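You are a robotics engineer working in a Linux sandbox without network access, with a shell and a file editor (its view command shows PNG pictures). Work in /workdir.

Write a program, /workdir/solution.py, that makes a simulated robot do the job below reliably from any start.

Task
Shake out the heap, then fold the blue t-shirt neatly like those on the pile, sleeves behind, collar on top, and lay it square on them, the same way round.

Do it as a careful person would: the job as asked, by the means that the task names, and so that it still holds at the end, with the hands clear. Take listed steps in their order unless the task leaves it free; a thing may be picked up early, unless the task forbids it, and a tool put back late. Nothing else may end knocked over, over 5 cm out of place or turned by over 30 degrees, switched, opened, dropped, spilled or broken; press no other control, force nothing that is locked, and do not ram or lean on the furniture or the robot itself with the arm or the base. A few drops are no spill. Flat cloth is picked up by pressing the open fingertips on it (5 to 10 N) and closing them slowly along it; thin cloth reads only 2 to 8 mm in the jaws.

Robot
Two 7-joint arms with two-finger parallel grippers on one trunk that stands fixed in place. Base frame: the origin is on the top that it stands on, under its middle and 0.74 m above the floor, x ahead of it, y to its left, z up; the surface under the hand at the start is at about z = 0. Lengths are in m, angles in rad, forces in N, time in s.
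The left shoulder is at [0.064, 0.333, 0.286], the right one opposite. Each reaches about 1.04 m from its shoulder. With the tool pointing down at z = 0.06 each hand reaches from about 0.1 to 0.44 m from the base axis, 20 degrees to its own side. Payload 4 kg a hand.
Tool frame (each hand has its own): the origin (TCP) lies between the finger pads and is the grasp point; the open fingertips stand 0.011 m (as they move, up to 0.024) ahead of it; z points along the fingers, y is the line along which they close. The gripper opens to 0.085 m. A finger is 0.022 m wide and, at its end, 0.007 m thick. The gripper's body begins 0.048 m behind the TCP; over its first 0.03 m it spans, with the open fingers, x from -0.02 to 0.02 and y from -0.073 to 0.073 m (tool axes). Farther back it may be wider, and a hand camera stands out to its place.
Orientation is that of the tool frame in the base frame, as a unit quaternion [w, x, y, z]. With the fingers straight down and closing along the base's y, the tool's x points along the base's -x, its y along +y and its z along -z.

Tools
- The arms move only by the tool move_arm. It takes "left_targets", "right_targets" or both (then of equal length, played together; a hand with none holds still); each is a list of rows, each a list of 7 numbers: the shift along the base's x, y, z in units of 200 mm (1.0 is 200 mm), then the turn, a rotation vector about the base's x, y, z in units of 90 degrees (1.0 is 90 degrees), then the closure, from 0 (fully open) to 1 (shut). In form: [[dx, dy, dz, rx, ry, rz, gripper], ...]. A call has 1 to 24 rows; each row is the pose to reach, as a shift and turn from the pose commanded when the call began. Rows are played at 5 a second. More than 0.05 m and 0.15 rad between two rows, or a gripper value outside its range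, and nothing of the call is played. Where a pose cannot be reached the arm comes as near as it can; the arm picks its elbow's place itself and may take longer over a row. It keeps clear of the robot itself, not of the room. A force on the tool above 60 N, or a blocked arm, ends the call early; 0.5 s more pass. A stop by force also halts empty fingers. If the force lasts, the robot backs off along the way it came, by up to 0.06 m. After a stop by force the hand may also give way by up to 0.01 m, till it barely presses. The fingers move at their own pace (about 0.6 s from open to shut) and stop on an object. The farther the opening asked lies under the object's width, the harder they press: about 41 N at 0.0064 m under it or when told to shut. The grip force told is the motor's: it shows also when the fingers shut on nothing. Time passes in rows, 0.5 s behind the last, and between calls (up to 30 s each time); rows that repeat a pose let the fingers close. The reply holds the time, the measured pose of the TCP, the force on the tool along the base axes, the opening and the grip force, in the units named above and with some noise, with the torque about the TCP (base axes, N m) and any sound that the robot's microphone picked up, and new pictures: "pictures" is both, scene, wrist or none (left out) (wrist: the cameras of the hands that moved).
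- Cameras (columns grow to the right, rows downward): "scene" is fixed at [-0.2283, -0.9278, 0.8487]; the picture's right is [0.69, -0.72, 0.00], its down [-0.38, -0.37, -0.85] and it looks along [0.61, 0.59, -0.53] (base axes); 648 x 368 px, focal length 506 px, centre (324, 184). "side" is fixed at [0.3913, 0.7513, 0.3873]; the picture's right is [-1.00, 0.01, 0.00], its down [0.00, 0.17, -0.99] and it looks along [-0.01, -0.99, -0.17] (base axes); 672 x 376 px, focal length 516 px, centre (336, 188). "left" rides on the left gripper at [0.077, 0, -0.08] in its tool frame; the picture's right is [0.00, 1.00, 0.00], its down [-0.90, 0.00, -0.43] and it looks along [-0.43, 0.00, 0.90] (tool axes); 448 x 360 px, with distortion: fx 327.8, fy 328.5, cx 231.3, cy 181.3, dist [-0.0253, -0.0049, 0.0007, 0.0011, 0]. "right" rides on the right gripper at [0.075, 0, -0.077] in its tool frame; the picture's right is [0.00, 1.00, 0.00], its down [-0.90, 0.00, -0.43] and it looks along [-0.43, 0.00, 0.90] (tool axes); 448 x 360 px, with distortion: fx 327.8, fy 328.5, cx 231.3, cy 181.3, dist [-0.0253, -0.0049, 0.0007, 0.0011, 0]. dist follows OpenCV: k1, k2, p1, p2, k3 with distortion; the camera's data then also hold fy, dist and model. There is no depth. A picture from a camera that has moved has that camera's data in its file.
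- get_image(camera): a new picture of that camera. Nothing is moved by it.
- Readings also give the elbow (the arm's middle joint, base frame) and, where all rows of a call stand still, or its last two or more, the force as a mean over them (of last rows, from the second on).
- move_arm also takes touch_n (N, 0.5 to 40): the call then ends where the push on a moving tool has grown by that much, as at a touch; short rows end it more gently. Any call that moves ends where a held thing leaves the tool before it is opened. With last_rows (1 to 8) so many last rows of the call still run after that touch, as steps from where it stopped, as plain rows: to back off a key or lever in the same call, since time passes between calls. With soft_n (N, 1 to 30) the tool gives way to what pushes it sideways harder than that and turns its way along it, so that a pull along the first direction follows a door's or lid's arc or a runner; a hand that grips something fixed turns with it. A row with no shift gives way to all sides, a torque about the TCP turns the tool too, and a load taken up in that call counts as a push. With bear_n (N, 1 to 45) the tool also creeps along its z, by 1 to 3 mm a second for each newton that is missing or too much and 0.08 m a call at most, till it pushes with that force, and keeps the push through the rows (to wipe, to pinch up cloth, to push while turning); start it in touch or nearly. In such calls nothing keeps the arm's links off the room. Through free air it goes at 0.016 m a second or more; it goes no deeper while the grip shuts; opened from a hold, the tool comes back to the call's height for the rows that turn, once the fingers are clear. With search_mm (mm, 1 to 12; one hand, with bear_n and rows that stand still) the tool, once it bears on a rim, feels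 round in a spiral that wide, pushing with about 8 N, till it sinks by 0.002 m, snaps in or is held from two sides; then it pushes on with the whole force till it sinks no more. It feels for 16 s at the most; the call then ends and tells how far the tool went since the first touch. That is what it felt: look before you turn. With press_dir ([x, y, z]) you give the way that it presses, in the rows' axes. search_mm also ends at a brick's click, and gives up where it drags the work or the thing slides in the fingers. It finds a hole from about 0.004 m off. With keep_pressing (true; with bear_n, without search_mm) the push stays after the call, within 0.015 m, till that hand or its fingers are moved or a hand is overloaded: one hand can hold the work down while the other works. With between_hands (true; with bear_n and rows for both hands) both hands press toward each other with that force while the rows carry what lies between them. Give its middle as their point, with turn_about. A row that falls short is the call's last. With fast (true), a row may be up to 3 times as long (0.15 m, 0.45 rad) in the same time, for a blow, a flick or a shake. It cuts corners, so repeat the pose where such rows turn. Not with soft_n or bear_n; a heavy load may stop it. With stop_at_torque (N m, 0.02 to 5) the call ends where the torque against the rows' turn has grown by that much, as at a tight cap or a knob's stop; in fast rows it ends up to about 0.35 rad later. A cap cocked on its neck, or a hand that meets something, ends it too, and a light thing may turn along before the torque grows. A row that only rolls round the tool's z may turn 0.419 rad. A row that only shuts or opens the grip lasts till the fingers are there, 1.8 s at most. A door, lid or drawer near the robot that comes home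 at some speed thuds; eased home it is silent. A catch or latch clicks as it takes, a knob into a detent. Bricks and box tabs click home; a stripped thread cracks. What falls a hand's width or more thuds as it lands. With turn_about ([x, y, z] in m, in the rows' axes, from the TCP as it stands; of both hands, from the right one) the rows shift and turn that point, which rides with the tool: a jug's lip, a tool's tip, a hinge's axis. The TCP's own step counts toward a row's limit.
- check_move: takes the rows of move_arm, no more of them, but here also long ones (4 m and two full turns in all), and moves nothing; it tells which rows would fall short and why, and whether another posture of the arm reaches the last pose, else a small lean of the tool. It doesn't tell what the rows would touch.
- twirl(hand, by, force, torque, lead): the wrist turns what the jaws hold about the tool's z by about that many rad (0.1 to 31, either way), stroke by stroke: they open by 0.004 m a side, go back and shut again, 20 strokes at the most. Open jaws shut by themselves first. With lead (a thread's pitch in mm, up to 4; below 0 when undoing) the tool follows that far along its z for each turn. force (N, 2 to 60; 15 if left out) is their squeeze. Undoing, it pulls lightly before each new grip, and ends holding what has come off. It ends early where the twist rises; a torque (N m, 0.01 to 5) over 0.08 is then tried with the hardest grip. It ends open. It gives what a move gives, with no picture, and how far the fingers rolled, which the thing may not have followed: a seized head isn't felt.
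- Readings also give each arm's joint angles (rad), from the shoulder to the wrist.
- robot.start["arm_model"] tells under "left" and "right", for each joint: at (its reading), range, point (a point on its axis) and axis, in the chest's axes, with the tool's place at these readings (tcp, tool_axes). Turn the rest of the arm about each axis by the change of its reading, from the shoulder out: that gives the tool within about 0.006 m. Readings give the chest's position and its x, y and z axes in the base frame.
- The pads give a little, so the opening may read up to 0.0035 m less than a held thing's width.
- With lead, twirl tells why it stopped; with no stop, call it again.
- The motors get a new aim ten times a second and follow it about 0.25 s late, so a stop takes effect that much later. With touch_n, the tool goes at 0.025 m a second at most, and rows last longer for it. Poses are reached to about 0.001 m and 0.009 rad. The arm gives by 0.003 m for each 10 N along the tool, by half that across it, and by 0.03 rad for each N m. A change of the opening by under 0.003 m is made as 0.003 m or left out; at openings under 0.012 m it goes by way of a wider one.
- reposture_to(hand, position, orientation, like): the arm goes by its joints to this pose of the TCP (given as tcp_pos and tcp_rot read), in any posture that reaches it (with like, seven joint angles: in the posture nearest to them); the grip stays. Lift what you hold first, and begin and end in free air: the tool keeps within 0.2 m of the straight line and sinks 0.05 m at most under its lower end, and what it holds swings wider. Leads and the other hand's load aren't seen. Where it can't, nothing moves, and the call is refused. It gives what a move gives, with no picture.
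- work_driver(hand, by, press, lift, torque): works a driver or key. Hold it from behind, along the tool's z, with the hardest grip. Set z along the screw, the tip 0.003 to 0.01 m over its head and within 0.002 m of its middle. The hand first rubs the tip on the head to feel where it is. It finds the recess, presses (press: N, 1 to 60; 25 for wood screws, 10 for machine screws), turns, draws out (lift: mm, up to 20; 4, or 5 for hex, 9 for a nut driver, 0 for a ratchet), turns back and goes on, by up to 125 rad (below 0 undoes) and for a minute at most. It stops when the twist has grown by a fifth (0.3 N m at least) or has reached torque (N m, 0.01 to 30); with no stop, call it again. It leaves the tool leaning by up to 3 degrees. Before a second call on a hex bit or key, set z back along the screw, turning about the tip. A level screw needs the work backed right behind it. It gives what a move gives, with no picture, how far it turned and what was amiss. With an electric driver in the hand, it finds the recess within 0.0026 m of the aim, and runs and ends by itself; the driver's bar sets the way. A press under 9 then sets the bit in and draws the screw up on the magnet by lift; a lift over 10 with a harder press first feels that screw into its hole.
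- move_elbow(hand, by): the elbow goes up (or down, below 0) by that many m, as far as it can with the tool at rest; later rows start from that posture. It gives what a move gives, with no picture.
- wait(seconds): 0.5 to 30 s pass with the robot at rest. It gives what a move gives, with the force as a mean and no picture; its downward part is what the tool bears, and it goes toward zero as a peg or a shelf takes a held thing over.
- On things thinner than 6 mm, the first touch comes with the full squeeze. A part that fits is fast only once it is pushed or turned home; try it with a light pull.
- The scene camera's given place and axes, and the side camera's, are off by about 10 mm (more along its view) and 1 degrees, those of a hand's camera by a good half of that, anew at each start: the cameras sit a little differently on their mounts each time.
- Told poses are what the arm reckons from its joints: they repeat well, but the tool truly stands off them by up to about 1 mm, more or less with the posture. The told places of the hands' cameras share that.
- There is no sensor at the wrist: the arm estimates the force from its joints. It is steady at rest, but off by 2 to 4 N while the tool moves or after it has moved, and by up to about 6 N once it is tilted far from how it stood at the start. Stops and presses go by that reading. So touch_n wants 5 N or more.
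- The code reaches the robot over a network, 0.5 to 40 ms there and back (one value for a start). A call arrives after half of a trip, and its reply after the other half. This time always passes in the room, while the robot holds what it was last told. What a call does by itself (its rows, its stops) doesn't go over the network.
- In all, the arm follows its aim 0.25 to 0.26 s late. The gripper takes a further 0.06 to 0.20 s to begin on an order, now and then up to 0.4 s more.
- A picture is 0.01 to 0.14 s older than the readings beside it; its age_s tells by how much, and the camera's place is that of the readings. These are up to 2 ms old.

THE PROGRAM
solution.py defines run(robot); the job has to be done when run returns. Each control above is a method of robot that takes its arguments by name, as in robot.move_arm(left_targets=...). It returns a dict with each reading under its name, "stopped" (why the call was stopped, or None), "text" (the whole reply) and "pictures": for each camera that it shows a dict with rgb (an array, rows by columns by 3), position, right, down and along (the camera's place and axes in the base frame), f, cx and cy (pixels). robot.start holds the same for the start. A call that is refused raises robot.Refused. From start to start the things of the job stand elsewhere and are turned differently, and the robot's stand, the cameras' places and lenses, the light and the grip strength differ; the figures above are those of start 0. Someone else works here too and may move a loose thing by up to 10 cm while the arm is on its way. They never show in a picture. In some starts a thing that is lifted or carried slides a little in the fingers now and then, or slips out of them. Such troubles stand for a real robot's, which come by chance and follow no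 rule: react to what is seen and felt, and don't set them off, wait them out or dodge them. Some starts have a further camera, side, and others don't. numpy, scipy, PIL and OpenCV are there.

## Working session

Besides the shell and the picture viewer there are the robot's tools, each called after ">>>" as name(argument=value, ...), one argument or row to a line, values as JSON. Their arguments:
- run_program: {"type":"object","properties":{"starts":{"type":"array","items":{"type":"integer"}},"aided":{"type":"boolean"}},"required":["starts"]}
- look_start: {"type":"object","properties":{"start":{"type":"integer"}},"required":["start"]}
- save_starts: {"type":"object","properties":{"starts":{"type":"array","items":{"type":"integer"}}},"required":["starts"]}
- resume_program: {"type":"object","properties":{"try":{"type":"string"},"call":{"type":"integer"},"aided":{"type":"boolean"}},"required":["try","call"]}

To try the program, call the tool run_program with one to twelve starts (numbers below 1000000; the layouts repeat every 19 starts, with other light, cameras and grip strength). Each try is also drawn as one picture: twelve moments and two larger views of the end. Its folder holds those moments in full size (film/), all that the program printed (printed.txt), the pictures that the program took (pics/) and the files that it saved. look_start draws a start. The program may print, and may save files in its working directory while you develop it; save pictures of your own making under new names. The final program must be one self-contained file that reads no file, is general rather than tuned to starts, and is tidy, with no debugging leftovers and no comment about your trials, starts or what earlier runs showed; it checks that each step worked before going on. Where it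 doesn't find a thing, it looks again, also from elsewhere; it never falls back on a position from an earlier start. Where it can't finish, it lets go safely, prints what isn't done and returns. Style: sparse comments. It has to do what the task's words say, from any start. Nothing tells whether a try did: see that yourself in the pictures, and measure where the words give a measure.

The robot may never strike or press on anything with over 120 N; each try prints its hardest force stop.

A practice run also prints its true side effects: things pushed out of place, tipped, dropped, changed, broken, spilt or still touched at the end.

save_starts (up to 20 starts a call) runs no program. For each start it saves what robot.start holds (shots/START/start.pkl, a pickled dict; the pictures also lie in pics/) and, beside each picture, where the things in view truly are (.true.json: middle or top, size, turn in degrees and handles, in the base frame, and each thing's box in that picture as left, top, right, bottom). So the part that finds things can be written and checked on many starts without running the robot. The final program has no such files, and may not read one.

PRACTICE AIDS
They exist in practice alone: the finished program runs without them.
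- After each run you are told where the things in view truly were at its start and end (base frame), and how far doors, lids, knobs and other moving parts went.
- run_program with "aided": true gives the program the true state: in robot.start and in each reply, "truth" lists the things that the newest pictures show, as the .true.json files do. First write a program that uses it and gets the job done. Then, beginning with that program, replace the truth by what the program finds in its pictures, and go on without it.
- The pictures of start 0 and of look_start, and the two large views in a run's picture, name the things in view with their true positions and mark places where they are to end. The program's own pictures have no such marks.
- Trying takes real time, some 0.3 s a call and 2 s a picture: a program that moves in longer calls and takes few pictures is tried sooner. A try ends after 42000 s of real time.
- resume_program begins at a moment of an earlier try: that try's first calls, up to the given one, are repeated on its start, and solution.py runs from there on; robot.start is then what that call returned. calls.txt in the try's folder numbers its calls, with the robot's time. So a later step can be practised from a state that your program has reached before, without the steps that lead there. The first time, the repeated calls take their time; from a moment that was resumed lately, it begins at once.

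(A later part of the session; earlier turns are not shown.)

```bash
cd /workdir; cat src/00_head.py src/20_arms.py
```

```text
"""Shake out a heaped t-shirt, fold it and lay it on the pile."""
import contextlib
import itertools
from dataclasses import dataclass

import cv2
import numpy as np
from scipy import ndimage, optimize
from scipy.spatial.transform import Rotation

HANDS = ('left', 'right')
DEG = np.pi / 180


class GiveUp(Exception):
    """The job cannot be finished."""


class Blocked(Exception):
    """A move cannot be planned, or was stopped on its way."""


class Unreachable(Blocked):
    """The hands cannot follow the way that the cloth must go."""


class Mishap(Exception):
    """The shirt is no longer as the work needs it."""


    """A step was not begun, and can be tried after a new look."""


def other(hand):
    return HANDS[1 - HANDS.index(hand)]


def unit(angle):
    return np.stack([np.cos(angle), np.sin(angle)], -1)


def across(v):
    return np.stack([-v[..., 1], v[..., 0]], -1)


def bearing(v):
    return np.arctan2(v[..., 1], v[..., 0])


def wrap(angle):
    return (angle + np.pi) % (2 * np.pi) - np.pi


def length(v):
    return np.linalg.norm(v, axis=-1)


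def direction(v):
    return v / np.maximum(length(v), 1e-9)[..., None]


def dot(a, b):
    return (a * b).sum(-1)


def at_height(xy, z):
    xy = np.asarray(xy, float)
    return np.concatenate([xy, np.broadcast_to(z, xy.shape[:-1])[..., None]], -1)


# ---------------------------------------------------------------- arms
# A pose is [x, y, z, yaw, pitch, roll, opening]. The place is that of the fingertips, yaw is the
# bearing of the camera's side of the hand, and pitch leans the wrist toward that side.

WIDEST = 0.085
HAND_SPHERES = np.array([
    [0, 0, -0.26, 0.047], [0, 0, -0.21, 0.047], [0, 0, -0.16, 0.047], [0.055, 0, -0.16, 0.033],
    [0, 0, -0.11, 0.042], [0.083, 0, -0.09, 0.028], [-0.05, 0, -0.1, 0.022],
    [0, 0.038, -0.06, 0.026], [0, -0.038, -0.06, 0.026], [0, 0.008, -0.005, 0.014], [0, -0.008, -0.005, 0.014]])
SPREAD = np.array([0, 0, 0, 0, 0, 0, 0, 0.12, -0.12, 0.5, -0.5])
RADII = np.concatenate([[0.06, 0.065, 0.075, 0.065, 0.055, 0.055], HAND_SPHERES[:, 3]])
# Upright cylinders [x, y, radius, top] stand for the arms' columns and the mast between them.
COLUMN = [0.057, 0.34]
MAST = [[0, 0, 0.052, 0.06], [0.045, 0, 0.04, 0.11], [-0.025, 0, 0.04, 0.25], [-0.085, 0, 0.055, 1.0]]
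MARGIN = 0.012
SWAY = 0.02 * (np.arange(len(RADII)) == 2)
JOINT_MARGINS = np.array([0.04, 0.1, 1.7, 0, 0.1, 0.08, 0.28])
SWINGS = np.outer([0, 0.2, -0.2, 0.45, -0.45, 0.75, -0.75], [1, 0, 1, 0, 0, 0, 0])
TOLERABLE, AIRBORNE = 4.0, 0.095
TILTS = np.vstack([[0, 0], 14 * DEG * unit(np.arange(4) * 90 * DEG), 28 * DEG * unit(np.arange(8) * 45 * DEG)])


def tip_length(opening):
    return 0.024 - 0.013 * (opening / WIDEST) ** 2.6


def tool_axes(pose):
    cy, cp, cr = np.moveaxis(np.cos(pose[..., 3:6]), -1, 0)
    sy, sp, sr = np.moveaxis(np.sin(pose[..., 3:6]), -1, 0)
    return np.stack([cy * cp, sy * cp, -sp,
                     sy * cr - cy * sp * sr, -sy * sp * sr - cy * cr, -cp * sr,
                     -cy * sp * cr - sy * sr, cy * sr - sy * sp * cr, -cp * cr], -1).reshape(cy.shape + (3, 3))


def tool_point(pose):
    return pose[..., :3] - tip_length(pose[..., 6:]) * tool_axes(pose)[..., 2, :]


def make_poses(xy, z, closing, lean=(0.0, 0.0), opening=0.0):
    """Poses whose jaws close along the bearing `closing`, the wrist leaning along the vector `lean`."""
    xy, lean = np.asarray(xy, float), np.asarray(lean, float)
    yaw = np.asarray(closing) + np.pi / 2
    parts = xy[..., 0], xy[..., 1], z, yaw, dot(lean, unit(yaw)), dot(lean, unit(np.asarray(closing))), opening
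    return np.stack(np.broadcast_arrays(*parts), -1)


def raised(pose, by, opening=None):
    pose = pose + np.multiply.outer(by, np.eye(7)[2])
    if opening is not None:
        pose[..., 6] = opening
    return pose


def lowest(path):
    return path[:, 2] < path[:, 2].min() + 0.005


def efforts(path):
    """How many plain rows each step of a path takes."""
    turns = Rotation.from_matrix(tool_axes(path))
    shifts, angles = length(np.diff(tool_point(path), axis=0)), (turns[1:].inv() * turns[:-1]).magnitude()
    return np.maximum(shifts / 0.047, angles / 0.142)


def subdivide(steps):
    """Moments along a path, counted in its poses, that cut each step into so many parts, rounded up."""
    return np.concatenate([k + np.arange(1, n + 1) / n for k, n in enumerate(np.ceil(steps + 1e-6))])


def blend(clock, count):
    """The weights that give the poses of a path at such moments."""
    return np.maximum(1 - np.abs(np.subtract.outer(clock, np.arange(count))), 0)


def excess(value):
    return (np.maximum(value, 0) / 0.003) ** 2


def soften(strain):
    return 2 * np.sqrt(strain + 1) - 2


class Arm:
    """One arm, reckoned with its elbow up unless the elbow's place is given."""

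    def __init__(self, start, hand):
        model, chest, origin = start['arm_model'][hand], np.array(start['chest axes']), start['chest position']
        self.at, self.limits = np.array(model['at']), np.array(model['range'])[:, 1]
        self.points, self.axes = model['point'] @ chest + origin, direction(model['axis'] @ chest)
        self.tcp, self.tool = model['tcp'] @ chest + origin, model['tool_axes'] @ chest
        self.base, self.sense = self.points[0, :2], np.sign(self.axes[0, 2])
        self.shoulder = np.append(self.base, self.points[1, 2])
        self.upper, self.fore, self.hand = length(np.diff([*self.points[1::2], self.tcp], axis=0))

    def skeleton(self, pose):
        axes = tool_axes(pose)
        tcp = pose[..., :3] - tip_length(pose[..., 6:]) * axes[..., 2, :]
        wrist = tcp - self.hand * axes[..., 2, :]
        span = length(wrist - self.shoulder)[..., None]
        along = (wrist - self.shoulder) / span
        out = np.minimum((span ** 2 + self.upper ** 2 - self.fore ** 2) / (2 * span), self.upper)
        up = direction(np.eye(3)[2] - along * along[..., 2:])
        return axes, tcp, wrist, self.shoulder + out * along + np.sqrt(self.upper ** 2 - out ** 2) * up

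    def azimuth(self, pose):
        return bearing(self.skeleton(pose)[2][..., :2] - self.base)

    def body(self, pose, elbow=None):
        """Centres of the spheres that cover the arm, and how far it is beyond its joints' limits."""
        axes, tcp, wrist, highest = self.skeleton(pose)
        elbow = highest if elbow is None else elbow
        local = HAND_SPHERES[:, :3] + (SPREAD * pose[..., 6:])[..., None] * np.eye(3)[1]
        links = [elbow + k * (self.shoulder - elbow) for k in (0.55, 0.25)] + \
                [elbow + k * (wrist - elbow) for k in (0, 0.33, 0.66, 1)]
        hand = np.broadcast_to(tcp[..., None, :] + local @ axes, (*elbow.shape[:-1], len(HAND_SPHERES), 3))
        centres = np.concatenate([np.stack(links, -2), hand], -2)
        span, azimuth = length(wrist - self.shoulder), bearing(wrist[..., :2] - self.base)
        bend = np.arccos(np.clip(dot(direction(wrist - elbow), axes[..., 2, :]), -1, 1))
        beyond = (0.262 - span, span - (self.upper + self.fore - 0.02), 0.16 - length(wrist[..., :2] - self.base),
                  0.1 * (bend - self.limits[5] + 0.1), 0.1 * (np.abs(azimuth) - self.limits[0] + 0.04),
                  0.1 * (np.abs(pose[..., 3] - azimuth) - self.limits[6] + 0.4))
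        return centres, sum(map(excess, beyond))

    def joints(self, pose):
        axes, _, wrist, elbow = self.skeleton(pose)
        azimuth = self.azimuth(pose)
        upper, fore = (np.arctan2(v[:2] @ unit(azimuth), v[2]) for v in (elbow - self.shoulder, wrist - elbow))
        x, _, z = Rotation.from_euler('ZY', [azimuth, fore]).inv().apply(axes)
        twist = wrap(2 * bearing(z)) / 2
        bend = np.arctan2(z[:2] @ unit(twist), z[2])
        spin = -bearing(-Rotation.from_euler('ZY', [twist, bend]).inv().apply(x))
        spin = pose[3] - azimuth + wrap(spin - pose[3] + azimuth)
        sense = self.sense
        return np.array([sense * azimuth, upper, 0, wrap(fore - upper), -sense * twist, bend, sense * spin])

    def follow(self, joints, poses):
        """Joint angles and elbows along a path, from several postures; the robot takes the least joint motion."""
        angles, elbows = [], []
        for goal, axes in zip(tool_point(poses).repeat(2, 0), tool_axes(poses).repeat(2, 0)):
            turn, shift, pivots, spins = np.tile(np.eye(3), (len(joints), 1, 1)), 0, [], []
            for point, axis, change in zip(self.points, self.axes, (joints - self.at).T):
                pivots.append(turn @ point + shift)
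                spins.append(turn @ axis)
                turn = turn @ Rotation.from_rotvec(np.outer(change, axis)).as_matrix()
                shift = pivots[-1] - turn @ point
            tcp = turn @ self.tcp + shift
            jacobian = np.concatenate([np.cross(spins, tcp - pivots), spins], -1).swapaxes(0, 1)
            miss = np.hstack([goal - tcp, np.cross(self.tool @ turn.swapaxes(1, 2), axes).sum(1) / 2])
            pull = np.linalg.solve(jacobian.swapaxes(1, 2) @ jacobian + 1e-4 * np.eye(6), miss[..., None])
            joints = joints + np.clip(jacobian @ pull, -0.4, 0.4)[..., 0]
            angles.append(joints)
            elbows.append(pivots[3])
        return np.stack(angles[1::2], 1), np.stack(elbows[1::2], 1)

    def untwisted(self, poses):
        return poses - np.eye(7)[3] * 2 * np.pi * np.round(np.mean(poses[..., 3] - self.azimuth(poses)) / (2 * np.pi))

    def polar(self, pose):
        offset, azimuth = pose[:2] - self.base, self.azimuth(pose)
        return np.array([azimuth + wrap(bearing(offset) - azimuth), length(offset), *pose[2:]])

    def cartesian(self, polar):
        return np.concatenate([self.base + polar[..., 1:2] * unit(polar[..., 0]), polar[..., 2:]], -1)


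@dataclass
class Plan:
    paths: np.ndarray
    hands: tuple
    strain: float
    cost: float

    def part(self, frames):
        return {hand: self.paths[HANDS.index(hand), frames] for hand in self.hands}


class Planner:
    """Keeps the arms off the wall, the things on the table and each other."""

    def __init__(self, start):
        self.arms = {hand: Arm(start, hand) for hand in HANDS}
        self.wall = unit(0.0), np.inf
        self.posts = np.array([[*arm.base, *COLUMN] for arm in self.arms.values()] + MAST)
        self.rest = {}

    def alone(self, hand, poses, elbows=None):
        centres, strain = self.arms[hand].body(poses, elbows)
        radii = RADII + MARGIN
        strain = strain + excess(centres[..., :2] @ self.wall[0] + radii + SWAY - self.wall[1]).sum(-1)
        strain = strain + excess(RADII[6:-2] + 0.005 - centres[..., 6:-2, 2]).sum(-1)
        x, y, z = np.moveaxis(centres[..., 2:, None, :], -1, 0)
        beside = np.hypot(x - self.posts[:, 0], y - self.posts[:, 1]) - self.posts[:, 2]
        gaps = np.maximum(beside, z - self.posts[:, 3]).min(-1)
        return centres, strain + excess(np.minimum(radii[2:], 0.057) - gaps).sum(-1)

    def together(self, paths, elbows=(None, None)):
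        (left, first), (right, second) = map(self.alone, HANDS, paths, elbows)
        squares = dot(left, left)[..., None] + dot(right, right)[..., None, :] - 2 * left @ np.swapaxes(right, -1, -2)
        gaps = np.sqrt(np.maximum(squares, 0)) - RADII - RADII[:, None]
        return first + second + excess(MARGIN + 0.008 - gaps).sum((-1, -2))

    def rehearse(self, paths, postures):
        """How much worse than planned each pose turns out, for each pair of first postures."""
        troubles, elbows = [], []
        for arm, path, joints in zip(self.arms.values(), paths, postures):
            angles, elbow = arm.follow(joints, path)
            beyond = np.delete(np.abs(angles) - arm.limits + JOINT_MARGINS, 3, -1)
            troubles.append(excess(0.1 * beyond).sum(-1) + excess(length(elbow - arm.skeleton(path)[3]) - 0.12))
            elbows.append(elbow)
        strain = self.together(paths, (elbows[0][:, None], elbows[1])) + troubles[0][:, None] + troubles[1]
        return np.maximum(soften(strain) - soften(self.together(paths)) - 2, 0)

    def relax(self, paths, hands, give=12 * DEG, stiffness=4.0):
        """Turn and lean the hands till they keep clear; where the fingertips press, both stay level."""
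        slack = np.zeros(paths.shape)
        for k in map(HANDS.index, hands):
            slack[k, :, 3:6] = 12 * DEG, give, 12 * DEG
            slack[k, lowest(paths[k]), 3:6] = 8 * DEG, 0.8 * give, 0
        free = np.argwhere(slack.any(1))
        probes = np.zeros((2, len(free) + 1, 1, 7))
        probes[free[:, 0], np.arange(len(free)) + 1, 0, free[:, 1]] = 1e-5
        scale = slack / np.maximum(slack.max(1, keepdims=True), 1e-9)
        mix = blend(np.append(0, subdivide(length(np.diff(paths[..., :3], axis=1)).max(0) / 0.07)), paths.shape[1])

        def cost(flat):
            bends = flat.reshape(slack.shape)
            strains = self.together((mix @ (paths + bends * slack))[:, None] + probes)
            slope = np.zeros(slack.shape)
            slope[free[:, 0], :, free[:, 1]] = (strains[1:] - strains[0]) @ mix / 1e-5
            steps = np.diff(bends * scale, axis=1)
            slope = slope * slack + 2 * bends - 2 * stiffness * scale * np.diff(steps, axis=1, prepend=0, append=0)
            return strains[0].sum() + (bends ** 2).sum() + stiffness * (steps ** 2).sum(), slope.ravel()

        result = optimize.minimize(cost, np.zeros(slack.size), jac=True, method='L-BFGS-B',
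                                   options=dict(maxfun=90, ftol=1e-4))
        paths = paths + result.x.reshape(slack.shape) * slack
        return Plan(paths, tuple(hands), self.together(mix @ paths).max(), result.fun / paths.shape[1])

    def grips(self, hand, track):
        """The two ways round in which a hand can follow a track."""
        flipped = track * [1, 1, 1, 1, -1, -1, 1] + np.eye(7)[3] * np.pi
        return np.array([self.arms[hand].untwisted(poses) for poses in (track, flipped)])

    def sketch(self, tracks, hands=None):
        """Ways to share one or two tracks between the hands, as (rough cost, paths, hands), best first."""
        frames = np.arange(len(tracks[0]))
        tilts = np.zeros((len(TILTS), 1, len(frames), 7))
        tilts[..., 4:6] = TILTS[:, None, None]
        tilts[:, :, lowest(tracks[0]), 5] = 0
        ways = {}
        for hand in hands or HANDS:
            poses = np.concatenate([self.grips(hand, track) for track in tracks])
            price = dot(tilts, tilts) / (12 * DEG) ** 2
            best = (soften(self.alone(hand, poses + tilts)[1]) + price).argmin(0)
            ways[hand] = list(zip(poses, poses + tilts[best, 0, frames], price[best, 0, frames].mean(1)))
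        options = []
        for chosen in [hands] if hands else itertools.permutations(HANDS, len(tracks)):
            lists = [ways[hand][2 * chosen.index(hand):][:2] if hand in chosen else
                     [(np.tile(self.rest[hand], (len(frames), 1)),) * 2 + (0,)] for hand in HANDS]
            options += [(*map(np.array, zip(*pair)), chosen) for pair in itertools.product(*lists)]
        strains = soften(self.together(np.stack([option[1] for option in options], 1))).mean(1)
        return sorted(((strain + prices.sum(), paths, chosen)
                       for strain, (paths, _, prices, chosen) in zip(strains, options)), key=lambda option: option[0])

    def plan(self, tracks, hands=None, tries=3):
        """The best paths along one or two tracks."""
        plans = []
        for _, paths, chosen in self.sketch(tracks, hands)[:tries]:
            plans.append(self.relax(paths, chosen))
            if plans[-1].cost < 0.3:
                break
        return min(plans, key=lambda plan: plan.cost)

    def amend(self, plan, tracks):
        """The same grips, taken through other places."""
        paths = plan.paths.copy()
        for hand, poses in zip(plan.hands, tracks):
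            paths[HANDS.index(hand), :, :3] = poses[:, :3]
        return self.relax(paths, plan.hands)

    def tuck(self, plan, least=8 * DEG):
        """After the pinch both hands lean farther outward by the same angle; that rolls the cloth's sides in."""
        paths = plan.paths.copy()
        outward = np.sign(dot(unit(paths[:, 1, 3]), paths[:, 1, :2] - paths[::-1, 1, :2]))[:, None]
        rolls = outward * (paths[..., 4] - paths[:, 1:2, 4])
        rolls[:, 4:] = np.maximum(rolls[:, 4:], least)
        rolls[:, TOP:] = rolls[:, LAY].max()
        paths[..., 4] = paths[:, 1:2, 4] + outward * rolls
        return self.relax(paths, plan.hands, give=4 * DEG)

    def route(self, starts, ends):
        """A way through free air for both hands, from random trees grown at its two ends."""
        arms, random = list(self.arms.values()), np.random.default_rng(0)
        first, last = (np.array([arm.polar(pose) for arm, pose in zip(arms, pair)]) for pair in (starts, ends))
        allowed = TOLERABLE / 2 + 1.5 * self.together(np.stack([starts, ends], 1)).max()

        def poses(states):
            return np.array([arm.cartesian(states[..., k, :]) for k, arm in enumerate(arms)])

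        def far(a, b):
            return length((a - b) * [0.5, 1, 1, 0.2, 0.35, 0.35, 0]).max(-1)

        def free(a, b):
            return self.together(poses(np.linspace(a, b, 32))).max(0) < allowed

        def extent(way):
            return sum(map(far, way, way[1:]))

        trees, ways = ([[first]], [[last]]), [[first, last]] if free(first, last) else []
        for spread in np.linspace(0.3, 1.3, 50):
            if len(ways) > 25 or ways and min(map(extent, ways)) < (1 + spread) * far(first, last) + 0.1:
                break
            shares = np.clip(random.uniform(-0.5, 1.5, (80, 2, 1)) + random.normal(0, spread / 4, (80, 2, 7)), 0, 1)
            scatter = random.normal(0, [0.35, 0.08, 0.06, 0.4, 0.2, 0.2, 0], (80, 2, 7))
            vias = first + shares * (last - first) + spread * scatter
            vias[..., 2] = np.maximum(vias[..., 2], np.minimum(first, last)[:, 2])
            vias = vias[(self.together(poses(vias)) < TOLERABLE / 4) & (vias[..., 1] > 0.12).all(1)][:40]
            if not len(vias):
                continue
            links = []
            for tree in trees:
                tips = np.array([chain[-1] for chain in tree])
                nearest = far(vias[:, None], tips).argmin(1)
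                links.append([tree[k] + [via] if good else None
                              for k, via, good in zip(nearest, vias, free(tips[nearest], vias))])
                tree.extend(filter(None, links[-1]))
            ways += [out + back[-2::-1] for out, back in zip(*links) if out and back]
        if not ways:
            raise Blocked('no free way')
        way = min(ways, key=extent)
        return poses(np.concatenate([np.linspace(a, b, int(far(a, b) / 0.01) + 2)[1:] for a, b in zip(way, way[1:])]))

    def choose_rests(self, work):
        """Poses in which each hand waits, out of the camera's sight of the work."""
        for hand, arm in self.arms.items():
            toward = bearing(work - arm.base)
            turn, radius, z, pitch = (a.ravel() for a in np.meshgrid(
                np.arange(-70, 71, 10) * DEG, (0.22, 0.27, 0.32), (0.25, 0.33, 0.41), (-0.3, 0, 0.3)))
            xy = arm.base + radius[:, None] * unit(toward + turn)
            poses = np.column_stack([xy, z, toward + turn, pitch, 0 * z, 0 * z])
            centres, strain = self.alone(hand, poses)
            sight = 0.46 - 0.4 * np.minimum(centres[..., 2], 0.5)
            nearness = np.maximum(sight - length(centres[..., :2] - work), 0).max(-1)
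            room = np.maximum((centres[..., :2] @ self.wall[0] + RADII).max(-1) + 0.05 - self.wall[1], 0)
            between = np.maximum(0.42 - length(xy - self.arms[other(hand)].base), 0)
            costs = strain + 30 * (nearness + room + between) + 2 * np.abs(turn) + np.abs(pitch) - 3 * radius
            self.rest[hand] = poses[costs.argmin()]


class Body:
    """Drives the robot and keeps the poses that it was last told."""

    def __init__(self, robot):
        self.robot, self.reading = robot, robot.start
        self.planner = Planner(robot.start)
        self.pose, self.pinching = {}, set()
        for hand, arm in self.planner.arms.items():
            yaw = bearing(robot.start[hand + '_tcp_pos'][:2] - arm.base) + arm.sense * self.joints(hand)[6]
            self.pose[hand] = self.measured(hand, yaw, self.width(hand))

    def joints(self, hand):
        return np.array(self.reading[hand + '_joint angles'])

    def width(self, hand):
        return float(np.clip(self.reading[hand + '_grip_width'], 0, WIDEST))

    def measured(self, hand, near_yaw, opening):
        turn = Rotation.from_quat(np.roll(self.reading[hand + '_tcp_rot'], -1))
        tips = self.reading[hand + '_tcp_pos'] + turn.apply([0, 0, tip_length(opening)])
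        yaw, pitch, roll = (turn * Rotation.from_euler('x', np.pi)).as_euler('ZYX')
        return np.array([*tips, near_yaw + wrap(yaw - near_yaw), pitch, roll, opening])

    def play(self, paths, **options):
        """Move hands through poses, together; tell why they stopped, if they did."""
        try:
            self.move(paths, **options)
        except Blocked as reason:
            return str(reason)
        return None

    def move(self, paths, fast=False, smooth=False, patience=2, **options):
        paths = {hand: np.vstack([self.pose[hand], path]) for hand, path in paths.items()}
        steps = np.max([efforts(path) for path in paths.values()], 0) / (3 if fast else 1) + 1e-6
        if smooth:
            total = np.append(0, np.cumsum(steps))
            clock = np.interp(np.linspace(0, total[-1], int(total[-1] * 1.02) + 2)[1:], total, np.arange(len(total)))
        else:
            clock = subdivide(steps * 1.02)
        rows = {hand: blend(clock, len(path)) @ path for hand, path in paths.items()}
        while rows:
            count = self.safe_rows({hand: poses[:24] for hand, poses in rows.items()})
            targets = {hand + '_targets': self.targets(hand, poses[:count]) for hand, poses in rows.items()}
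            self.reading = self.robot.move_arm(**targets, **options, **({'fast': True} if fast else {}))
            stopped, short = self.reading['stopped'], 'out of reach' in self.reading['text']
            for hand, poses in rows.items():
                aim = poses[count - 1]
                self.pose[hand] = self.measured(hand, aim[3], aim[6]) if stopped or short else aim
            if stopped:
                raise Blocked(stopped)
            if short:
                done = np.argmin(sum(length(poses[:count, :4] - self.pose[hand][:4]) for hand, poses in rows.items()))
                self.catch_up({hand: poses[done:] for hand, poses in rows.items()}, patience, **options)
                return
            rows = {hand: poses[count:] for hand, poses in rows.items() if count < len(poses)}

    def catch_up(self, rows, patience, **options):
        """After a pose that fell short, bring the elbows up and go on."""
        if patience:
            for hand, arm in self.planner.arms.items():
                if self.pose[hand][2] > AIRBORNE:
                    self.reposture(hand, arm.joints(self.pose[hand]))
                else:
                    self.reading = self.robot.move_elbow(hand=hand, by=0.2)
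            self.move(rows, patience=patience - 1, **options)
        elif max(length(poses[-1, :3] - self.pose[hand][:3]) for hand, poses in rows.items()) > 0.012:
            raise Blocked('a pose is out of reach')

    def safe_rows(self, rows):
        """The elbows wander as the hands move: set them if need be, and tell how many rows can go after that."""
        count = max(map(len, rows.values()))
        paths = np.array([rows.get(hand, [self.pose[hand]] * count) for hand in HANDS])
        airborne = np.all([poses[:, 2] > AIRBORNE for poses in rows.values()], 0)
        stops = [k for k in range(3, count) if airborne[k - 1]] + [count]
        for attempt in range(3):
            trouble = self.planner.rehearse(paths, [self.joints(hand)[None] for hand in HANDS])[0, 0]
            if attempt == 2 or not trouble[:stops[0]].any() or not self.swing_elbows(paths, stops[0]):
                return max((stop for stop in stops if not trouble[:stop].any()), default=stops[0])

    def swing_elbows(self, paths, stop):
        """Take the postures from which the paths keep clearest, above all till the stop; tell if any changed."""
        postures = []
        for hand, arm in self.planner.arms.items():
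            pose = self.pose[hand]
            swung = arm.follow(arm.joints(pose) + SWINGS, np.array([pose] * 3))[0][:, -1]
            postures.append(np.vstack([self.joints(hand), *swung[:len(swung) * (pose[2] > AIRBORNE)]]))
        trouble = self.planner.rehearse(paths, postures)
        left, right = (np.append(0, 1 + np.abs(SWINGS[:len(joints) - 1, 0])) for joints in postures)
        costs = trouble[..., :stop].sum(-1) + 0.15 * (trouble > 0).sum(-1) + left[:, None] + right
        best = np.unravel_index(costs.argmin(), costs.shape)
        for hand, joints, k in zip(HANDS, postures, best):
            if k:
                self.reposture(hand, joints[k])
        return any(best)

    def reposture(self, hand, joints):
        """Swing an elbow with the hand where it is, in small steps if it holds cloth."""
        pose, now = self.pose[hand], self.joints(hand)
        steps = 1 + int(np.abs(joints - now).max() / 0.6) * (hand in self.pinching)
        quaternion = np.roll(Rotation.from_matrix(tool_axes(pose).T).as_quat(), 1).tolist()
        with contextlib.suppress(self.robot.Refused):
            for like in np.linspace(now, joints, steps + 1)[1:].tolist():
                self.reading = self.robot.reposture_to(hand=hand, position=tool_point(pose).tolist(),
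                                                       orientation=quaternion, like=like)
                if self.reading['stopped']:
                    self.pose[hand] = self.measured(hand, pose[3], pose[6])
                    raise Blocked(self.reading['stopped'])

    def targets(self, hand, poses):
        turns = Rotation.from_matrix(np.swapaxes(tool_axes(poses), 1, 2) @ tool_axes(self.pose[hand]))
        return np.column_stack([(tool_point(poses) - tool_point(self.pose[hand])) / 0.2,
                                turns.as_rotvec() / (np.pi / 2), np.clip(1 - poses[:, 6] / WIDEST, 0, 1)]).tolist()

    def travel(self, goals):
        """Go through free air; a hand with no goal goes to its rest."""
        starts = np.array([self.pose[hand] for hand in HANDS])
        ends = np.array([goals.get(hand, self.planner.rest[hand]) for hand in HANDS])
        self.move(dict(zip(HANDS, self.planner.route(starts, ends))), smooth=True)

    def holds(self, hand):
        return hand in self.pinching and self.pose[hand][6] == 0 and self.width(hand) > 0.0012

    def pinch(self, plan):
        """From above the cloth, press the open fingertips on it and close them along it."""
        paths = plan.part([1, 1, 2])
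        for poses in paths.values():
            poses[2, 3:6] = poses[0, 3:6]
            poses[:, 2] += np.array([0.018, 0, 0]) + 0.009 * abs(np.sin(poses[0, 4]))
        self.move({hand: poses[:2] for hand, poses in paths.items()})
        self.pinching |= set(paths)
        self.move({hand: poses[2] for hand, poses in paths.items()})

    def release(self, ends):
        """Open the fingers, draw back along them and rise; `ends` gives the opened and the risen pose."""
        opening, leaving = {}, {}
        for hand, (opened, risen) in ends.items():
            held = self.pose[hand].copy()
            opened = np.concatenate([opened[:3], held[3:6], opened[6:]])
            held[2] = opened[2] = opened[2] + opened[6] / 2 * abs(np.sin(held[5])) + 0.009 * abs(np.sin(held[4]))
            opening[hand] = np.linspace(held, opened, 3)
            leaving[hand] = [raised(opened - np.append(0.03 * tool_axes(opened)[2], np.zeros(4)), 0.01), risen]
        self.play(opening)
        self.pinching -= set(ends)
        self.play(leaving)
```

```bash
cd /workdir; cat src/40_tracks.py
```

```text
# ---------------------------------------------------------------- the shirt and its handling
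# The shirt's frame has its origin in the middle of the hem; the pile's in its own middle.

BODY_HALF, BODY_LENGTH, SLEEVE_SPAN, SLEEVE_LINE = 0.143, 0.385, 0.42, 0.27
SIDE = [(0.145, 0.025), (0.146, 0.2)]
COLLAR = [(0, 0.374), (0.025, 0.375), (0.048, 0.385), (0.068, 0.371)]
SHOULDER = [(0.068, 0.371), (0.14, 0.339)]
HEM_OUTLINE = trace([(0, 0), (BODY_HALF, 0), (0.146, 0.16)])
OPEN_OUTLINE, TOP_OUTLINE = trace(SIDE, COLLAR, SHOULDER), trace(COLLAR, SHOULDER)
LEFT_OUTLINE = np.vstack([trace(COLLAR), trace(SIDE, SHOULDER, mirror=False)])
PILE_OUTLINE = trace([(0, 0.087), (0.02, 0.088), (0.0455, 0.095), (0.0575, 0.085), (0.084, 0.0665),
                      (0.083, -0.078), (0.0735, -0.089), (0.04, -0.095), (0, -0.097)])
PILE_HALF, PILE_SIZE = np.array([0.085, 0.096]), np.array([0.18, 0.2])
OPEN_AREA = trace([(0, 0), (BODY_HALF, 0), (BODY_HALF, 0.2), (0.175, 0.24), (0.175, 0.32), (0.05, BODY_LENGTH)],
                  [(0, 0.1), (0.07, 0.1)], [(0, 0.25), (0.07, 0.25)])[::4]

PRESSED, PINCH = -0.001, 0.04
# The second fold drags the shirt and so unrolls the first a little; both open again while they hang.
FOLDS = {-1: dict(line=0.066, lift=0.125, back=0.125, pull=0.008),
         1: dict(line=0.076, lift=0.105, back=0.11, pull=0.012)}
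HALFWAY, HALF_GRIP, HALF_PINCH, SHOULDER_LINE = 0.186, 0.048, 0.05, 0.333
SPLAY, SKEW, FOLD_END = 10 * DEG, 0.2, -0.076
HALF_LAY = [(0.205, 0.2), (0.079, 0.096), (0.025, 0.06), (0, 0.022)]
RISE, TOP, DIP, LAY = slice(3, 8), 7, 8, slice(9, 13)


def track(pinch, held, opened, hover=0.1):
    """All poses of one hand: above the cloth, on it, shut, holding it, opened and risen."""
    return np.vstack([raised(pinch, np.array([hover, 0])), raised(pinch, 0, 0), held, opened, raised(opened, 0.08)])


def drape(pinches, end, rise, lay, lean=(0, 0), splay=(0, 0), smooth=False):
    """Lift the cloth by two pinches and lay it down, moving along the axis of `end` up to its origin.

    The first pinch ends on the left. `rise` holds (share of the way, height, span), `lay` (way to go, height).
    """
    middle, chord = pinches[:, :2].mean(0), pinches[0, :2] - pinches[1, :2]
    turn = wrap(bearing(across(end.axis)) - bearing(chord))
    _, top, span = rise[-1]
    share, heights, spans = np.array([*rise, (1, top - 0.08, span), *[(1, z, span) for _, z in lay]]).T
    laid = [0] * (len(rise) + 1) + [lay[0][0] - way for way, _ in lay]
    middles = middle + np.outer(share, end.at(0, -lay[0][0]) - middle) + np.outer(laid, end.axis)
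    outward, tracks = unit(bearing(chord) + share * turn), []
    for pinch, sign, ahead, aside in zip(pinches, (1, -1), lean, splay):
        closing = pinch[3] - np.pi / 2
        squaring = wrap(2 * (bearing(end.axis) - closing - turn)) / 2
        leaning = np.outer([0] * 7 + [0.4, 0.9, 1], ahead * end.axis) + sign * aside * outward
        places = middles + sign * outward * spans[:, None] / 2
        held = make_poses(places, heights, closing + share * (turn + squaring), leaning)
        opened = raised(held[-1], -heights[-1] if smooth else 0.002, pinch[6] if smooth else 0.035)
        opened[:2] += smooth * pinch[6] / 2 * end.axis
        first = make_poses(pinch[:2], pinch[2], closing, sign * aside * outward[0], pinch[6])
        tracks.append(track(first, held, opened, hover=0.12))
    return tracks


def ascent(drop, span):
    top = drop + 0.07
    return [(0, 0.05, span), (0.12, 0.14, span), (0.4, 0.6 * top + 0.05, span), (0.7, 0.9 * top, span), (1, top, span)]


def descent(drop, lead):
    return [(drop + lead, drop + 0.025), (0.45 * drop, 0.55 * drop), (0.025, 0.05), (0, 0.012)]


def farthest_ends(points):
    hull = cv2.convexHull(points.astype(np.float32))[:, 0]
    spans = length(hull[:, None] - hull)
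    return hull[list(np.unravel_index(spans.argmax(), spans.shape))]


def long_sides(points):
    corners = cv2.approxPolyDP(cv2.convexHull(points.astype(np.float32)), 0.018, True)[:, 0]
    sides = np.stack([corners, np.roll(corners, 1, axis=0)], 1)
    return sides[length(sides[:, 0] - sides[:, 1]) > 0.22]


def sleeve_ends(points, logo):
    """The print lies between the sleeves: their ends, if the cloth reaches out that far on both sides of it."""
    bands = [points[np.abs((points - logo) @ across(axis)) < 0.03] for axis in unit(np.arange(36) * 5 * DEG)]
    pairs = sorted((farthest_ends(band) for band in bands if len(band)), key=lambda ends: -length(ends - logo).min())
    return [ends for ends in pairs[:1] if length(ends - logo).min() > 0.175]


def loose_grips(points, logos, flat, last):
    """Pairs of places to hang cloth by, best first, and whether it is to be stretched between them.

    These are the sleeves; if it lies flat, its long sides, far from the last grip first; and its two ends.
    """
    sleeves = [ends for logo in logos[:1] for ends in sleeve_ends(points, logo)]
    sides = sorted(long_sides(points), key=lambda ends: -length(ends.mean(0) - last)) if flat else []
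    return [(ends, True) for ends in sleeves] + [(ends, False) for ends in sides] + [(farthest_ends(points), True)]


def end_pinches(shape, ends, flip=False):
    """Pinches at two ends of the cloth, in the order that lays its bulk down again with the same side up."""
    points, distance = shape.points, shape.grid.distance(shape.mask)
    first, second = (points[(length(points - end) < 0.08) & ((points - end) @ outward > -0.015)].mean(0)
                     for end, outward in zip(ends, direction(ends - ends[::-1])))
    if ((points.mean(0) - first) @ across(first - second) < 0) != flip:
        ends = ends[::-1]
    pinches = []
    for end, outward in zip(ends, direction(ends - ends[::-1])):
        twists = np.arange(-15, 16, 5) * DEG
        closings = bearing(outward) + np.pi / 2 + twists
        places = points[length(points - end) < 0.06]
        aim = end + 0.015 * direction(places[length(places - end) < 0.025].mean(0) - end)
        tips = np.stack([a * PINCH / 2 * unit(closings) - b * outward for a in (1, -1) for b in (0, 0.008)])
        bare = np.maximum(shape.grid.read(distance, places[:, None, None] + tips, outside=1).max(1) + 0.001, 0)
        costs = (length(places - aim) - 0.5 * places @ outward)[:, None] + 3 * bare + 0.012 * np.abs(twists)
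        place, twist = np.unravel_index(costs.argmin(), costs.shape)
        pinches.append(make_poses(places[place], PRESSED, closings[twist], opening=PINCH))
    return np.array(pinches)


def hung_area(span, drop):
    half = min(span / 2, BODY_HALF)
    return trace([(0, -0.02), (half, -0.02), (half, 0.75 * drop), (span / 2 - 0.01, drop), (0, drop + 0.01)])[::4]


def hang_tracks(pinches, place, span, drop):
    """Hang the cloth and lay it down again; if the span grows, that comes last, high above the table."""
    chord = length(pinches[0, :2] - pinches[1, :2])
    rise = ascent(drop, span)
    if span > chord + 0.03:
        slack, top = max(chord, 0.23), max(drop + 0.07, 0.42)
        rise = [(0, 0.05, chord), (0.1, 0.16, slack), (0.45, 0.34, slack), (1, top, slack), (1, top, span)]
    return drape(pinches, place.moved(0, drop), rise, descent(drop, 0.05))


def hem_tracks(hem, place, inset=0.027):
    u = 0.124 * np.array([-1, 1])
    pinches = make_poses(hem.at(u, inset + 0 * u), PRESSED, bearing(hem.axis), opening=PINCH)
    gathered = inset + PINCH / 2
    drop = BODY_LENGTH - gathered
    rise = ascent(drop, 2 * u[1] + 0.004)
    return drape(pinches, place.moved(0, gathered, np.pi), rise, descent(drop, 0.04), smooth=True)


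def side_tracks(frame, side, hem=0.0, wider=0.0):
    """Lift a side along its fold line and lay it back on its own flap, which so comes to lie behind."""
    fold = FOLDS[side]
    way = np.array([0.3, 0.6, 0.85, 1]) * (fold['back'] + fold['pull'])
    out = np.concatenate([[-0.015], -fold['back'] * np.array([0.6, 1]), way - fold['back']])
    z = fold['lift'] * np.array([0, 0.8, 1, 0.66, 0.33, 0.06, 0]) + [0.03, 0, 0, 0.004, 0.008, 0.011, 0.011]
    u, closing, tracks = fold['line'] + wider, bearing(across(frame.axis)), []
    for v, taut in zip((hem + 0.022, SHOULDER_LINE), (-0.004, 0.004)):
        held = make_poses(frame.at(side * (u + out), v + taut + 0 * out), z, closing)
        pinch = make_poses(frame.at(side * u, v), PRESSED, closing, opening=PINCH)
        tracks.append(track(pinch, held, raised(held[-1], 0.002, 0.03)))
    return tracks


def lift_track(pinch):
    return np.vstack([raised(pinch, np.array([0.1, 0])), raised(pinch, np.array([0, 0.15, 0.38]), 0)])


def stack_tracks(frame, pile, top, lean, splay):
    """Lift the strip across its middle, so that it halves itself, and lay it on the pile with the hem below."""
    u = HALF_GRIP * np.array([-1, 1])
    pinches = make_poses(frame.at(u, HALFWAY + 0 * u), PRESSED, bearing(frame.axis), opening=HALF_PINCH)
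    # A hand that leans far back draws its side of the cloth along, which turns the whole.
    end = pile.moved(0, 0, SKEW * min(lean + 15 * DEG, 0)).moved(0, FOLD_END, np.pi)
    span, high = 2 * HALF_GRIP + 0.005, top + 0.215
    rise = [(0, z, 2 * HALF_GRIP) for z in (0.06, 0.205)] + [(share, high, span) for share in (0.33, 0.67, 1)]
    return drape(pinches, end, rise, np.add(HALF_LAY, [0, top]), (10 * DEG, lean), (SPLAY, splay))


def lone_track(frame, pile, top, base):
    """The same for a single hand, which carries the strip round its arm's column."""
    closing, high = bearing(frame.axis), top + 0.245
    pinch = make_poses(frame.at(0, HALFWAY), PRESSED, closing, opening=HALF_PINCH)
    way, z = np.array([(0.17, 0.245), (0.17, 0.215), (0.17, 0.178), *HALF_LAY[1:]]).T
    places = pile.at(0 * way, way + FOLD_END)
    first, last = bearing(np.array([pinch[:2], places[0]]) - base)
    turn, shares = last - first + wrap(bearing(pile.axis) - closing - last + first), np.arange(1, 4) / 4
    held = np.vstack([raised(pinch, high, 0),
                      make_poses(base + 0.22 * unit(first + shares * (last - first)), high, closing + shares * turn),
                      make_poses(places, top + z, closing + turn, np.outer([0, 0, 0, 4, 9, 10], -DEG * pile.axis))])
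    return track(pinch, held, raised(held[-1], 0.002, 0.035), hover=0.12)
```

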